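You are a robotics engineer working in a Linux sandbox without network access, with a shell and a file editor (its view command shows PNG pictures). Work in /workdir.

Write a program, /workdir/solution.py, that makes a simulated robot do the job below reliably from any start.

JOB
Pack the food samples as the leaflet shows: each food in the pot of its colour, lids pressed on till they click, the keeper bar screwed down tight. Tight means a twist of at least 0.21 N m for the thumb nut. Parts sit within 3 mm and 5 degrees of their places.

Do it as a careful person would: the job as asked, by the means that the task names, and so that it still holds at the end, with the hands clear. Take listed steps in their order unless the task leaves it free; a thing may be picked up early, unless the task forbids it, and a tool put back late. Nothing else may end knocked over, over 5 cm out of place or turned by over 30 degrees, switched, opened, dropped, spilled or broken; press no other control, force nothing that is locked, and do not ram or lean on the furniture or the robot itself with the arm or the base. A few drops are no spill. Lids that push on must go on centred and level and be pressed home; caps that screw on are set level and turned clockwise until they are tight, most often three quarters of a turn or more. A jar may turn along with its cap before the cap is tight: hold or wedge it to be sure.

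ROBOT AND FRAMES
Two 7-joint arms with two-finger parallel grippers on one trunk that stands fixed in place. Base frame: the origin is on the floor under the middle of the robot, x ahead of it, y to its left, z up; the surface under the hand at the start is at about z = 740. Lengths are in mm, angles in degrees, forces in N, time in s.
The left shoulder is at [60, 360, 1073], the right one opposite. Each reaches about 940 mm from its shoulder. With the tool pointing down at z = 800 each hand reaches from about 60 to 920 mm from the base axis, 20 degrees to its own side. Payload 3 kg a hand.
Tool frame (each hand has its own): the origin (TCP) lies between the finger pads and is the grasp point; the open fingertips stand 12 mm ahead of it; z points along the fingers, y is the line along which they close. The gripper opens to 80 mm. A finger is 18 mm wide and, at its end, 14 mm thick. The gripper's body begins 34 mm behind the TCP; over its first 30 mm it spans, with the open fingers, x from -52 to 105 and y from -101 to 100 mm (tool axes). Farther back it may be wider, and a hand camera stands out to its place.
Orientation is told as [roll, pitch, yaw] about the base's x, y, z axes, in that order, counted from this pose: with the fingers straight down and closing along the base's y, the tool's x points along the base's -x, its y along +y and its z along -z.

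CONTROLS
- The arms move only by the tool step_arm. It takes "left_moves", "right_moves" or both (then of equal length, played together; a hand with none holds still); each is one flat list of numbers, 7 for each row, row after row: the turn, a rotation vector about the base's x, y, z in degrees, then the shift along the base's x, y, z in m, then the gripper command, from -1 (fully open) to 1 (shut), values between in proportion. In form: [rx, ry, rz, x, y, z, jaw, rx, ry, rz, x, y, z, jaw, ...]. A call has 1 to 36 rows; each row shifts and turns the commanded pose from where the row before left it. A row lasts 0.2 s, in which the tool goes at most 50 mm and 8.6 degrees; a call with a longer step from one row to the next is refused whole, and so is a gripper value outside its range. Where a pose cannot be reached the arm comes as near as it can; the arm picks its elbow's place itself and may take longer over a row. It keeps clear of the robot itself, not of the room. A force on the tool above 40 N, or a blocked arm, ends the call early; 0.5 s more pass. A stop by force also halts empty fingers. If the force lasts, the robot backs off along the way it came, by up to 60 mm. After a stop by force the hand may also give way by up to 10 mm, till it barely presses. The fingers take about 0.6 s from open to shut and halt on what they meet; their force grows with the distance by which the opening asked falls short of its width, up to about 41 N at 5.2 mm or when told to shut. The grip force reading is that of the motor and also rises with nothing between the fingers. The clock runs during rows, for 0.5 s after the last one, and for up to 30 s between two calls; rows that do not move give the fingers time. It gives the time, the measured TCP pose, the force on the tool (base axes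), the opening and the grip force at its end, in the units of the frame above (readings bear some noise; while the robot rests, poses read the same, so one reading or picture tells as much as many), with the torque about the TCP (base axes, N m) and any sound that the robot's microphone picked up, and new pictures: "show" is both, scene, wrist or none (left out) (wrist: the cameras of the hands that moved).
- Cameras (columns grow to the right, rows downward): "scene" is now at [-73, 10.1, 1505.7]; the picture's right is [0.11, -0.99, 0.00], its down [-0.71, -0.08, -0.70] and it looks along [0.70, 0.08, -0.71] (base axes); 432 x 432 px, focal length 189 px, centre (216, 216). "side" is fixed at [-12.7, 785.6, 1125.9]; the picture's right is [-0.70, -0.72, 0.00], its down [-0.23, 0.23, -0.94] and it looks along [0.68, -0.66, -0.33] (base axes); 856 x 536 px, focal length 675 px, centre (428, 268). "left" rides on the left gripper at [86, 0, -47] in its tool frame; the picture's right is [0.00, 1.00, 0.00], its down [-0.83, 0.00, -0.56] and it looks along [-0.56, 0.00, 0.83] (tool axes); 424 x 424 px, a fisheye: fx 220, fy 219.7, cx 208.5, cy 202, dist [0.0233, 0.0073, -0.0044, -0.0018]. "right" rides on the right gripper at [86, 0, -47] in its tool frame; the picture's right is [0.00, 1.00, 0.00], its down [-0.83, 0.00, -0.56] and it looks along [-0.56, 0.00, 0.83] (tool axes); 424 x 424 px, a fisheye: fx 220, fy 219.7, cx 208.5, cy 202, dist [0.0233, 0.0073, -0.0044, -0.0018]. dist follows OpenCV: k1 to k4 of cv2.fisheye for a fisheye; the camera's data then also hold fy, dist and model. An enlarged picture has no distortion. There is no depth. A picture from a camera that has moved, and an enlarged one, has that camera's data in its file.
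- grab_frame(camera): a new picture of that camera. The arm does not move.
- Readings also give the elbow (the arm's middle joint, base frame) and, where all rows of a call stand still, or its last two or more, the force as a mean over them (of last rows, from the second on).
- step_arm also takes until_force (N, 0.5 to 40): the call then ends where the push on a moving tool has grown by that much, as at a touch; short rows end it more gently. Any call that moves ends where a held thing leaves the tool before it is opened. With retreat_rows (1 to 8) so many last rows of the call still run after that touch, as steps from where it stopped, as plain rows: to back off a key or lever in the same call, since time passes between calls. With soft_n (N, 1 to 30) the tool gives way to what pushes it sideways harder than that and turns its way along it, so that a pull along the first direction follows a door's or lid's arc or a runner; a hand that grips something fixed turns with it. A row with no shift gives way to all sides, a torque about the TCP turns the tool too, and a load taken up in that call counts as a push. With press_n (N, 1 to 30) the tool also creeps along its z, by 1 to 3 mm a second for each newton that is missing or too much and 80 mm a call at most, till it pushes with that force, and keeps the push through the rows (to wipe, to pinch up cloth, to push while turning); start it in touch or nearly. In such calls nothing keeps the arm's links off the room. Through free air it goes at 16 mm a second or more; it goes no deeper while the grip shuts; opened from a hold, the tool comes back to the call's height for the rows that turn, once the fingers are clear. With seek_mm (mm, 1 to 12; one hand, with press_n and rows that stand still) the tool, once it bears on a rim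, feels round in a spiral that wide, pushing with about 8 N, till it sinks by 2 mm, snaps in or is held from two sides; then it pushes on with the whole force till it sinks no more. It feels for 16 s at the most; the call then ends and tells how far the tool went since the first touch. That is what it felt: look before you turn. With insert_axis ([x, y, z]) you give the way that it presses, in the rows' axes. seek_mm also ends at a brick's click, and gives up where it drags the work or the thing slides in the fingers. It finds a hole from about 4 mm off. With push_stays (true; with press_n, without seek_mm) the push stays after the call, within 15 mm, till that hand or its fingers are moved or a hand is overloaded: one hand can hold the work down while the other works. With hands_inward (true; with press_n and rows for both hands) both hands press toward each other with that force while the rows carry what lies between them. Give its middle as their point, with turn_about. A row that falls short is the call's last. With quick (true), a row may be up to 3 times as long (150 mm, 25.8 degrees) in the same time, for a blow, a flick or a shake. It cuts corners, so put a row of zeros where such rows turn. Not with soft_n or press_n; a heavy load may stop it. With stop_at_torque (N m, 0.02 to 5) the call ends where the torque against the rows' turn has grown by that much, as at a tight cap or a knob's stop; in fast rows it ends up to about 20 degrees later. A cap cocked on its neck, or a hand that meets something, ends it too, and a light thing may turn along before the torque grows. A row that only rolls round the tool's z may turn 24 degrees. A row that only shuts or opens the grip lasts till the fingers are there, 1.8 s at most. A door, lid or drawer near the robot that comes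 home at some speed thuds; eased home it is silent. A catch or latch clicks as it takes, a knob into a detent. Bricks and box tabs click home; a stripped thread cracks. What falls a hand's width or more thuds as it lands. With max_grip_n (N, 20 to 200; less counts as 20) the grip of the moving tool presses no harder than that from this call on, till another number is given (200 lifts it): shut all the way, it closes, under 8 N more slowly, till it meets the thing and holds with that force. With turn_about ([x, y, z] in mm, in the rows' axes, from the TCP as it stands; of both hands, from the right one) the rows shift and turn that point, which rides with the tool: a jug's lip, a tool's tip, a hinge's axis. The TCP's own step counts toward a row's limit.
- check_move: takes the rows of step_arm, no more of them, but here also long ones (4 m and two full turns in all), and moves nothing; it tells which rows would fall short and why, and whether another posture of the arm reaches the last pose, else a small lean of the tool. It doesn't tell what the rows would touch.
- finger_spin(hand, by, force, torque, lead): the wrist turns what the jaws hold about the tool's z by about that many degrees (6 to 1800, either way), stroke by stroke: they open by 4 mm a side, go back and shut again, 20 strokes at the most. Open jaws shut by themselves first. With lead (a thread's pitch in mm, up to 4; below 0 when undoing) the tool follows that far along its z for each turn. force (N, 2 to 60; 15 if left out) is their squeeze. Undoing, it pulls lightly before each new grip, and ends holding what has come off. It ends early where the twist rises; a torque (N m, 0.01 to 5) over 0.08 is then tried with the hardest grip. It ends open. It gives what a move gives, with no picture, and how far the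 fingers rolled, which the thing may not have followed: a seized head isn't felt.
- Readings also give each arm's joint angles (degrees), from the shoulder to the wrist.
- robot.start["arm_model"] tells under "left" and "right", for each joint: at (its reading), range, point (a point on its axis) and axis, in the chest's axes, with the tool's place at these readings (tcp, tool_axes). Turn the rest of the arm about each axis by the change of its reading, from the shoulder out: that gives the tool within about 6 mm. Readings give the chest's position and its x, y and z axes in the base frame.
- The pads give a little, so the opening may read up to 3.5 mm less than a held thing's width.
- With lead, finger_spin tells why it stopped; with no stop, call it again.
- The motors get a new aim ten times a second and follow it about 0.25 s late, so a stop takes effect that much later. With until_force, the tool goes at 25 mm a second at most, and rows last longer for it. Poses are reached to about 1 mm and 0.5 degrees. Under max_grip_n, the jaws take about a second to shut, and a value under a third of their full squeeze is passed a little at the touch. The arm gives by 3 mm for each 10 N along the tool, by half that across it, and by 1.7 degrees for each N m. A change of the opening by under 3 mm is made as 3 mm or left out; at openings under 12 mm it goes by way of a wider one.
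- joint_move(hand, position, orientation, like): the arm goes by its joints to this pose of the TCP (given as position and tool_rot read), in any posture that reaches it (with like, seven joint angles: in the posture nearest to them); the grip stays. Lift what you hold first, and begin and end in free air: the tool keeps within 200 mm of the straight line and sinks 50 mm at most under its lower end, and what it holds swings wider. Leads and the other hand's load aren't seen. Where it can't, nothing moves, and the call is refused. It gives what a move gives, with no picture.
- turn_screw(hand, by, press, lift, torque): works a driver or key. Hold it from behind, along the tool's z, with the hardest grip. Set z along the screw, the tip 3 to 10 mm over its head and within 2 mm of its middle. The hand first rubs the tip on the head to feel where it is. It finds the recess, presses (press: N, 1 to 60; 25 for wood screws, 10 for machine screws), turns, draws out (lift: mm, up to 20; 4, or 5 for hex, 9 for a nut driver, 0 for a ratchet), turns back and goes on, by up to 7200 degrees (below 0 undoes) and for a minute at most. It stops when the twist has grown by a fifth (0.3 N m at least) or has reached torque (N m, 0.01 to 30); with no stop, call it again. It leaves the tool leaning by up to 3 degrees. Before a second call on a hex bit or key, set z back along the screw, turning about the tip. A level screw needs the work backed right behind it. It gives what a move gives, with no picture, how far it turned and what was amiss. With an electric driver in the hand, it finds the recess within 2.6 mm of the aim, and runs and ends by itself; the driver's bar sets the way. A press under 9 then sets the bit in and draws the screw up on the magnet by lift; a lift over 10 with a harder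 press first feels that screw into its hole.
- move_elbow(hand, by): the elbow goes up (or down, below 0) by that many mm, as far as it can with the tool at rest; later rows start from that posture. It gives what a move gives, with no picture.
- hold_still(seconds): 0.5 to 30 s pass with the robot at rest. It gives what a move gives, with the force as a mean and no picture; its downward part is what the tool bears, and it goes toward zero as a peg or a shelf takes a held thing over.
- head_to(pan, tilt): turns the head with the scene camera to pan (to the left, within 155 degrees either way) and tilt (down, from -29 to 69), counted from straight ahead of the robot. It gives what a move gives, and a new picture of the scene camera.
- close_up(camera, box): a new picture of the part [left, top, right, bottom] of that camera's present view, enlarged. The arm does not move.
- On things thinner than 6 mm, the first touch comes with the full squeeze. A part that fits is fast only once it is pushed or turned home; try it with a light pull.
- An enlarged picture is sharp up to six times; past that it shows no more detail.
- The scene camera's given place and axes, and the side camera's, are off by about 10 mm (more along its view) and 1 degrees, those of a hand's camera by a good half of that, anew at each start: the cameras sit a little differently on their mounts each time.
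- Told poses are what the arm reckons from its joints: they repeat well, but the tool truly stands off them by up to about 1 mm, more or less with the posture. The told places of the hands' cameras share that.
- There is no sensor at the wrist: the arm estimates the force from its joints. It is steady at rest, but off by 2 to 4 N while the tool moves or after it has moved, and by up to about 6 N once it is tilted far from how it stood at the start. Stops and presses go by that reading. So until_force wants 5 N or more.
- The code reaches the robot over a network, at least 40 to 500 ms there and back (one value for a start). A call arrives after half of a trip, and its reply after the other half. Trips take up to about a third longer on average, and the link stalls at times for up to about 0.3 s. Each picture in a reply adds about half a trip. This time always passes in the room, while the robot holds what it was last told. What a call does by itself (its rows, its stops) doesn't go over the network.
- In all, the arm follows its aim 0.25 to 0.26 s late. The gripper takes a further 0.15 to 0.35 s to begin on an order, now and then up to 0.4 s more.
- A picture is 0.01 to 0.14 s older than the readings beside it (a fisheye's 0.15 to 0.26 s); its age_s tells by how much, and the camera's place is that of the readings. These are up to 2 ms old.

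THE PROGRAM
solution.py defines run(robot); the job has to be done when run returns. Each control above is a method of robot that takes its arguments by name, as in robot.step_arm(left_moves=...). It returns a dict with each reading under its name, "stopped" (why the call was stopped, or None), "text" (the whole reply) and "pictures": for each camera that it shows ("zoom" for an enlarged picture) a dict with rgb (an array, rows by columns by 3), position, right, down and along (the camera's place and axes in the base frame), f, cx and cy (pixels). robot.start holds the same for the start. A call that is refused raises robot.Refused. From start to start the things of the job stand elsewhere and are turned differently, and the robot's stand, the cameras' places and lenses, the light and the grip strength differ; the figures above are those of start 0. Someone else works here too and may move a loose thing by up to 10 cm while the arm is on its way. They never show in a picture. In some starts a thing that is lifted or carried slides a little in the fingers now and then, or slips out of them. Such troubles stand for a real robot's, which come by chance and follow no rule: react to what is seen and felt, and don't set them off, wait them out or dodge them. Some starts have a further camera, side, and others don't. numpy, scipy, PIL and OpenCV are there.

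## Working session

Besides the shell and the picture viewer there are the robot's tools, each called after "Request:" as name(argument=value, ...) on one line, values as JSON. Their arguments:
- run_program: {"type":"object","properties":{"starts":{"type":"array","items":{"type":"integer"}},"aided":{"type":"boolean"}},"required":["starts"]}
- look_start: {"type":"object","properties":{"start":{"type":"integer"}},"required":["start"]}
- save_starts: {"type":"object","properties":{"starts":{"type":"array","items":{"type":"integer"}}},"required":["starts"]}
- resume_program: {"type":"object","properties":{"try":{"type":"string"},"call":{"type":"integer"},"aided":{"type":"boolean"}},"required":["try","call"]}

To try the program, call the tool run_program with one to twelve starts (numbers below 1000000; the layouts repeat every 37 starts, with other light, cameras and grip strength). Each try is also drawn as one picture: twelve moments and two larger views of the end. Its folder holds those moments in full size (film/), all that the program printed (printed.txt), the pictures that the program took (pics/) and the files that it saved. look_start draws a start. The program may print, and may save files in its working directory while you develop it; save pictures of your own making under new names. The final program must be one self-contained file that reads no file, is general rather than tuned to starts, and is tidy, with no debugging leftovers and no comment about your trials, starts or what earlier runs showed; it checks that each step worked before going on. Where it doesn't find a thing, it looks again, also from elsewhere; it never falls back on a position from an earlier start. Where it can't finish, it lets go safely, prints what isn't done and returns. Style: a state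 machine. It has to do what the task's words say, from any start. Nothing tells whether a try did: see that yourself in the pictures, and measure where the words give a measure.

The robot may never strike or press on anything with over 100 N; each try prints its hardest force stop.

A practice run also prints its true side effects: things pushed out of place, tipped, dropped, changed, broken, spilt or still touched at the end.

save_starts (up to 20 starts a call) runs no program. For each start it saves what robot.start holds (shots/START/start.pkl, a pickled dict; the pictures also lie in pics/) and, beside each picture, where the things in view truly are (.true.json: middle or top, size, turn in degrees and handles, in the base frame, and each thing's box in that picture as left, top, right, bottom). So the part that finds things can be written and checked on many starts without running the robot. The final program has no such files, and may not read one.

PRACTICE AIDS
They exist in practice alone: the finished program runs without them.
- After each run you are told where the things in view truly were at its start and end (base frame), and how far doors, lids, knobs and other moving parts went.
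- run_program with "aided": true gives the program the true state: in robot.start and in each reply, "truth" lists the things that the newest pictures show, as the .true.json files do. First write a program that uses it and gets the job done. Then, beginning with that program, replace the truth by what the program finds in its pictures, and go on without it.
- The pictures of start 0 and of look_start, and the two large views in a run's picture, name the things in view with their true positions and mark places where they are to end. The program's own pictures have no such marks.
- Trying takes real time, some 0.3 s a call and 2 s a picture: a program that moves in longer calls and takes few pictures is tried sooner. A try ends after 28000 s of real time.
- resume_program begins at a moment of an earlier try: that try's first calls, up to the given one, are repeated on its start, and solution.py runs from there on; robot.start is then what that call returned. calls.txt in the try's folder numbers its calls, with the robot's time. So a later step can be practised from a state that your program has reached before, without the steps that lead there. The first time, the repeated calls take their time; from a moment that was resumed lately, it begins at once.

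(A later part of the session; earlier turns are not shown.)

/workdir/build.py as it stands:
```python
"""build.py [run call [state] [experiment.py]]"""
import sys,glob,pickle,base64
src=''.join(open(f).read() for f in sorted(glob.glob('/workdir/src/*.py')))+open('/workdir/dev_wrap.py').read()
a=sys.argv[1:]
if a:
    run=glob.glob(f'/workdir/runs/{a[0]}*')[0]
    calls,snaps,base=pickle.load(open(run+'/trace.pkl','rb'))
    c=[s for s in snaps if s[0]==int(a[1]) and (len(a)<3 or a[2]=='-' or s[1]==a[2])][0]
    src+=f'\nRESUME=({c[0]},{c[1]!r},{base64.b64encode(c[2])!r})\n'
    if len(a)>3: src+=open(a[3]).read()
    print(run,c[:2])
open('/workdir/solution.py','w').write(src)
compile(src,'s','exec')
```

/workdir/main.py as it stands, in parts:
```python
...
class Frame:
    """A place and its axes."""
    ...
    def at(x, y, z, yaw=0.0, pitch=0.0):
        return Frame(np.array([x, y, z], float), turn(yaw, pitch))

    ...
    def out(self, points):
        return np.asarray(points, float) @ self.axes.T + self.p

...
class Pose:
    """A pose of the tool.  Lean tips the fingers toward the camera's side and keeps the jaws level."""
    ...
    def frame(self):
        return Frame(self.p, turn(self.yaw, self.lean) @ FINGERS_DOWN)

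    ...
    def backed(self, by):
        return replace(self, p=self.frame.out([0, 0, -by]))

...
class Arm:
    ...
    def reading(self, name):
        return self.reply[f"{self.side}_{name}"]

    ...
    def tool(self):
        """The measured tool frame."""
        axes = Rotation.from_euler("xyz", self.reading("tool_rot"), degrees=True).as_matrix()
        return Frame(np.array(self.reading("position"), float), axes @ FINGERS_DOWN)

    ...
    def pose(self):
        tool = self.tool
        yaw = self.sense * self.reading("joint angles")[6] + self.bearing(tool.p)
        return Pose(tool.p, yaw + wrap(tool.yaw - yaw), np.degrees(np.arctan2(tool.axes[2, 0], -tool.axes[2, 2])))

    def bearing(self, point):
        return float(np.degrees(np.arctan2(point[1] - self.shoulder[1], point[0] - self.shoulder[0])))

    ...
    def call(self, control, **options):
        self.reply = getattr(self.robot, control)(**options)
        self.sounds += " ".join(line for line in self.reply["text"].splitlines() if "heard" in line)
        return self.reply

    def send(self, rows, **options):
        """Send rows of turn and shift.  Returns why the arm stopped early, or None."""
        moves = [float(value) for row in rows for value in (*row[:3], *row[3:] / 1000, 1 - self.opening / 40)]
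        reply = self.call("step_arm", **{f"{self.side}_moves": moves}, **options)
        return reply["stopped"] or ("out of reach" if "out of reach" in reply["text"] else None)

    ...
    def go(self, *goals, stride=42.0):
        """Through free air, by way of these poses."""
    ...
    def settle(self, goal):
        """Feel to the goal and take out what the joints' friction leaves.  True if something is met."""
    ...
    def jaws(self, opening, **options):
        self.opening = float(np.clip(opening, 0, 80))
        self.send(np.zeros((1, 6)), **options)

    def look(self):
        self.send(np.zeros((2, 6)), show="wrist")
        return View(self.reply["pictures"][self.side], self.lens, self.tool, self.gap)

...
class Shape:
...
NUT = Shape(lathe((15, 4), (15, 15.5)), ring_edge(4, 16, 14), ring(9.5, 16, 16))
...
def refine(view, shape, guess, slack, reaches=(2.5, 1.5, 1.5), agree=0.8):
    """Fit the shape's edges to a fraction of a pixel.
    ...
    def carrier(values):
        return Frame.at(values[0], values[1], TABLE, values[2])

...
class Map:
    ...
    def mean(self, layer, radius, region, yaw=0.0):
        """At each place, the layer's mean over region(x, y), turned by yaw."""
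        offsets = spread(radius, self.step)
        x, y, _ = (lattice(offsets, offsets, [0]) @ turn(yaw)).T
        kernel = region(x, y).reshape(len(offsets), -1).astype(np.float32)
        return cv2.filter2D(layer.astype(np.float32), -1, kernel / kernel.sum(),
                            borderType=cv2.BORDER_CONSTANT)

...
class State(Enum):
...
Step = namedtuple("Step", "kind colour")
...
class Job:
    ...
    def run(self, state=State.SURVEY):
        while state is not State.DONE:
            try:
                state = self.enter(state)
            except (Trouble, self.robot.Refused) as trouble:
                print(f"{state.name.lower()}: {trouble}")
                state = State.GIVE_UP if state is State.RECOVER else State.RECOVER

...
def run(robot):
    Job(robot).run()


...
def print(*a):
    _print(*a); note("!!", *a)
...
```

Request:
resume_program(try="runs/017_start5", call=536)

```text
start 5: the program ran to its end; ended at 1369 s after 187 calls; force stops 0; side effects: none; picture: runs/020_start5/film.png
truly, at the start (base frame, mm): sample carrier middle [733.0, 21.0, 782.0], turned 0.0 degrees; white sample pot middle [728.0, 260.0, 762.0], turned -21.0 degrees; rice ball middle [536.0, -298.0, 756.0], turned -86.0 degrees; brown sample pot middle [814.0, 390.0, 762.0], turned -160.0 degrees; chicken bite middle [617.0, -239.0, 755.0], turned -72.0 degrees; orange sample pot middle [759.0, 559.0, 762.0], turned -67.0 degrees; carrot round middle [562.0, -156.0, 755.0], turned -100.0 degrees; yellow sample pot middle [827.0, 238.0, 762.0], turned -169.0 degrees; small corn round middle [549.0, -227.0, 754.0], turned -93.0 degrees; green sample pot middle [866.0, 506.0, 762.0], turned 30.0 degrees; chayote cube middle [630.0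, -169.0, 755.0], turned -79.0 degrees; red sample pot middle [641.0, 264.0, 762.0], turned -88.0 degrees; watermelon cube middle [604.0, -310.0, 755.0], turned -65.0 degrees; keeper bar middle [771.0, -221.0, 757.0], turned -108.0 degrees; pot lid middle [660.0, 348.0, 747.0], turned -22.0 degrees; pot lid middle [511.0, 417.0, 747.0], turned -79.0 degrees
truly, at the end (base frame, mm): sample carrier middle [731.0, 22.0, 782.0], turned 0.0 degrees; white sample pot middle [649.0, 67.0, 769.0], turned -22.0 degrees; rice ball middle [652.0, 69.0, 763.0], turned -85.0 degrees; brown sample pot middle [731.0, 67.0, 769.0], turned -91.0 degrees; chicken bite middle [729.0, 61.0, 762.0], turned 8.0 degrees; orange sample pot middle [813.0, 67.0, 769.0], turned -82.0 degrees; yellow sample pot middle [650.0, -23.0, 770.0], turned -177.0 degrees; green sample pot middle [731.0, -24.0, 770.0], turned 83.0 degrees; red sample pot middle [814.0, -24.0, 770.0], turned -87.0 degrees; keeper bar middle [730.0, 22.0, 801.0], turned 179.0 degrees; pot lid middle [649.0, 67.0, 789.0], turned -22.0 degrees; pot lid middle [731.0, -24.0, 790.0], turned -78.0 degrees; pot lid middle [731.0, 67.0, 789.0], turned -128.0 degrees; pot lid middle [650.0, -23.0, 790.0], turned 125.0 degrees; pot lid middle [814.0, -24.0, 790.0], turned 155.0 degrees; pot lid middle [813.0, 67.0, 789.0], turned -74.0 degrees
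600.0 None [732.3  21.  822.8]
44 0.13~0.04 F[ 0 -1  0]   | 40 0.10~0.02 F[0 0 1]   | 28 -0.01~0.04 F[ 0 -1  1]   | 16 0.05~0.06 F[-2  0  1]   | 4 0.07~0.02 F[0 0 0]   | -8 0.11~0.02 F[0 0 1]   | -20 0.10~0.05 F[0 0 0]   | -32 0.10~0.05 F[0 0 1]   | -43 0.17~0.03 F[0 0 1]   | -55 0.14~0.07 F[-1  0  1]   | -59 0.21~0.07 F[0 0 1]   | -64 0.21~0.07 F[0 1 1]   | -67 0.16~0.07 F[0 0 1]   | -71 0.26~0.04 F[-1  0  0]   | -75 0.28~0.08 F[ 0 -1 -1]   | -79 0.15~0.05 F[-2  0  1]   | -83 0.23~0.04 F[ 0 -1  0]   | -87 0.19~0.08 F[-1 -1  1]   | -91 0.20~0.07 F[ 1 -1  0]   | -95 0.25~0.06 F[0 1 0]   | -99 0.25~0.05 F[-1  0  1]   | -103 0.24~0.03 F[0 1 1]   | -108 0.25~0.07 F[0 0 1]   | -111 0.26~0.07 F[-1 -1  0]   | -115 0.29~0.06 F[0 0 1]   | -119 0.29~0.04 F[-1 -1  1]   | -123 0.34~0.03 F[1 0 1]   | -127 0.34~0.03 F[-1  0  0]   | -131 0.31~0.01 F[-1  0  0]   | -135 0.38~0.03 F[ 0 -2  0]   | -139 0.38~0.04 F[-1 -2  0]   | -143 0.42~0.04 F[ 0 -1  0]   | -147 0.45~0.13 F[ 0 -1  0]  pop, pop, pop, pop, pop, pop snap, snap, snap pop  | -151 0.62~0.06 F[-1  0  0]   | -155 0.50~0.13 F[ 0 -1  0]   | -159 0.41~0.03 F[-1 -1  0]  snap pop  | -164 0.33~0.07 F[-1  0  1]   | -168 0.22~0.06 F[ 0 -1 -1]   | -172 0.12~0.03 F[ 0 -1  0]   | -175 0.39~0.09 F[ 2 -1  0]   | -179 0.60~0.09 F[ 0 -1  0]   | -183 0.48~0.10 F[-1 -1 -1]  snap  | -187 0.44~0.08 F[-1 -2 -2]  pop  | -191 0.33~0.11 F[ 0 -1 -2]  snap  | heard: snap, snap, snap | -196 0.05~0.03 F[ 0 -1  0]
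```

```bash
cd /workdir; cat > x3.py <<'E'
def nut_yaw(a):
    r=a.robot.close_up(camera=a.side,box=[196,270,222,296]); t=[t for t in r.get('truth',[]) if 'nut' in t['name']]
    return (t[0]['yaw'],t[0]['centre'][2],t[0]['tilt']) if t else [t['name'] for t in r.get('truth',[])]
def experiment(j,s):
    a=j.arm; out=[]
    print('start',nut_yaw(a))
    r=a.call("finger_spin",hand=a.side,by=600,force=20,torque=0.25,lead=1.25); print(r['fingers rolled'],r['stopped'],a.tool.p,nut_yaw(a))
    for tq in (0.12,0.17,0.22,0.26,0.3,0.34,0.38):
        a.sounds=''
        r=a.call("finger_spin",hand=a.side,by=240,force=40,torque=tq,lead=1.25); print(tq,r['fingers rolled'],r['strokes'],r['stopped'],a.tool.p,a.pose.yaw,nut_yaw(a),a.sounds)
E
python3 build.py 014_start5 534 TIGHTEN x3.py
```

```text
/workdir/runs/014_start5 (534, 'TIGHTEN')
```

Request:
resume_program(try="runs/017_start5", call=536, aided=true)

```text
start 5: the program ran to its end; ended at 1276 s after 17 calls; force stops 0; side effects: keep nut is still touched; picture: runs/021_start5/film.png
truly, at the start (base frame, mm): sample carrier middle [733.0, 21.0, 782.0], turned 0.0 degrees; white sample pot middle [728.0, 260.0, 762.0], turned -21.0 degrees; rice ball middle [536.0, -298.0, 756.0], turned -86.0 degrees; brown sample pot middle [814.0, 390.0, 762.0], turned -160.0 degrees; chicken bite middle [617.0, -239.0, 755.0], turned -72.0 degrees; orange sample pot middle [759.0, 559.0, 762.0], turned -67.0 degrees; carrot round middle [562.0, -156.0, 755.0], turned -100.0 degrees; yellow sample pot middle [827.0, 238.0, 762.0], turned -169.0 degrees; small corn round middle [549.0, -227.0, 754.0], turned -93.0 degrees; green sample pot middle [866.0, 506.0, 762.0], turned 30.0 degrees; chayote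 cube middle [630.0, -169.0, 755.0], turned -79.0 degrees; red sample pot middle [641.0, 264.0, 762.0], turned -88.0 degrees; watermelon cube middle [604.0, -310.0, 755.0], turned -65.0 degrees; keeper bar middle [771.0, -221.0, 757.0], turned -108.0 degrees; pot lid middle [660.0, 348.0, 747.0], turned -22.0 degrees; pot lid middle [511.0, 417.0, 747.0], turned -79.0 degrees
truly, at the end (base frame, mm): sample carrier middle [732.0, 21.0, 782.0], turned 0.0 degrees; white sample pot middle [651.0, 67.0, 769.0], turned -23.0 degrees; rice ball middle [656.0, 68.0, 763.0], turned -86.0 degrees; brown sample pot middle [732.0, 67.0, 769.0], turned -91.0 degrees; chicken bite middle [729.0, 61.0, 762.0], turned 8.0 degrees; orange sample pot middle [814.0, 67.0, 769.0], turned -83.0 degrees; yellow sample pot middle [651.0, -24.0, 770.0], turned -176.0 degrees; green sample pot middle [732.0, -25.0, 769.0], turned 84.0 degrees; red sample pot middle [815.0, -24.0, 770.0], turned -86.0 degrees; keeper bar middle [731.0, 21.0, 801.0], turned -180.0 degrees; pot lid middle [651.0, 66.0, 789.0], turned -20.0 degrees; pot lid middle [733.0, -24.0, 790.0], turned -78.0 degrees; pot lid middle [732.0, 66.0, 789.0], turned -127.0 degrees; pot lid middle [651.0, -24.0, 790.0], turned 126.0 degrees; pot lid middle [815.0, -24.0, 790.0], turned 155.0 degrees; pot lid middle [814.0, 67.0, 789.0], turned -74.0 degrees
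d', 'pot lid', 'pot lid']
0.12 64.0 3 the twist at the wrist rose to the torque asked for [731.8  21.3 822.7] -181.70418850098108 ['sample carrier', 'white sample pot', 'rice ball', 'brown sample pot', 'chicken bite', 'orange sample pot', 'yellow sample pot', 'green sample pot', 'red sample pot', 'keeper bar', 'pot lid', 'pot lid', 'pot lid', 'pot lid', 'pot lid', 'pot lid'] 
0.17 36.0 2 the twist at the wrist rose to the torque asked for [732.1  21.4 822.3] -218.89424071466797 ['sample carrier', 'white sample pot', 'rice ball', 'brown sample pot', 'chicken bite', 'orange sample pot', 'yellow sample pot', 'green sample pot', 'red sample pot', 'keeper bar', 'pot lid', 'pot lid', 'pot lid', 'pot lid', 'pot lid', 'pot lid'] 
0.22 2.0 2 the twist at the wrist rose to the torque asked for [731.9  21.5 822.2] -44.894764230236106 ['sample carrier', 'white sample pot', 'rice ball', 'brown sample pot', 'chicken bite', 'orange sample pot', 'yellow sample pot', 'green sample pot', 'red sample pot', 'keeper bar', 'pot lid', 'pot lid', 'pot lid', 'pot lid', 'pot lid', 'pot lid'] 
0.26 1.0 2 the twist at the wrist rose to the torque asked for [732.   21.8 822.2] -56.19842926667431 ['sample carrier', 'white sample pot', 'rice ball', 'brown sample pot', 'chicken bite', 'orange sample pot', 'yellow sample pot', 'green sample pot', 'red sample pot', 'keeper bar', 'pot lid', 'pot lid', 'pot lid', 'pot lid', 'pot lid', 'pot lid'] 
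0.3 2.0 2 the twist at the wrist rose to the torque asked for [732.   21.8 822.2] -67.19860378054867 ['sample carrier', 'white sample pot', 'rice ball', 'brown sample pot', 'chicken bite', 'orange sample pot', 'yellow sample pot', 'green sample pot', 'red sample pot', 'keeper bar', 'pot lid', 'pot lid', 'pot lid', 'pot lid', 'pot lid', 'pot lid'] 
0.34 1.0 2 the twist at the wrist rose to the torque asked for [732.1  22.  822.1] -71.99877829867614 ['sample carrier', 'white sample pot', 'rice ball', 'brown sample pot', 'chicken bite', 'orange sample pot', 'yellow sample pot', 'green sample pot', 'red sample pot', 'keeper bar', 'pot lid', 'pot lid', 'pot lid', 'pot lid', 'pot lid', 'pot lid'] 
0.38 16.0 2 it has come off its thread and is still held [732.1  22.1 822.2] -89.0989528205252 ['sample carrier', 'white sample pot', 'rice ball', 'brown sample pot', 'chicken bite', 'orange sample pot', 'yellow sample pot', 'green sample pot', 'red sample pot', 'keeper bar', 'pot lid', 'pot lid', 'pot lid', 'pot lid', 'pot lid', 'pot lid'] heard: pop, pop, pop
```

```bash
cd /workdir; cat > x3.py <<'E'
def spin_test(j):
    a=j.arm; out=[]; total=0; z0=a.tool.p[2]
    for by in (900,900,200):
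        r=a.call("finger_spin",hand=a.side,by=by,force=20,torque=0.1,lead=1.25); total+=r['fingers rolled']; print(total,r['stopped'],a.tool.p[2]-z0)
        if r['stopped']: break
    def sample(d):
        a.sounds=''; ts=[]; fs=[]
        for k in range(3):
            st=a.send([np.array([0,0,-d/3,0,0,-d/3/288.])]*1); ts.append(a.reading('torque')[2]); fs.append(a.reading('wrist_force'))
        out.append('%.0f %.2f~%.2f%s%s'%(total,np.mean(ts),np.std(ts),a.sounds.replace('heard: ',' '),st or ''))
        return np.mean(ts)
    done=False
    for stroke in range(2):
        a.opening=45; p=a.pose; y=a.bearing(p.p)+a.roll_range[1]-20; a.go(Pose(p.p,y+10,0)); a.settle(Pose(p.p,y,0))
        sample(4); a.jaws(0,max_grip_n=200); out.append('grip')
        for i in range(26):
            total+=9
            if sample(9)>0.75 or 'crack' in a.sounds: done=True; break
        a.sounds=''; a.jaws(45); out.append('open'+a.sounds); sample(4)
        if done: break
    print(' | '.join(out)); a.go(a.pose.backed(100)); v=a.look()
    fit=refine(v,NUT,j.bench.carrier@Frame.at(0,0,66),(1,1,5,0,0,0),(4,2,1.5)); print(fit.frame.p,fit.support)
    return State.DONE
def experiment(j,s):
    j.todo=[Step('nut',None)]; j.tighten=lambda: spin_test(j); j.run(s)
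E
python3 build.py 014_start5 $(grep -m1 CHOOSE runs/014_start5/log.txt | tr -d '[' | cut -d']' -f1) CHOOSE x3.py
```

```text
/workdir/runs/014_start5 (37, 'CHOOSE')
```

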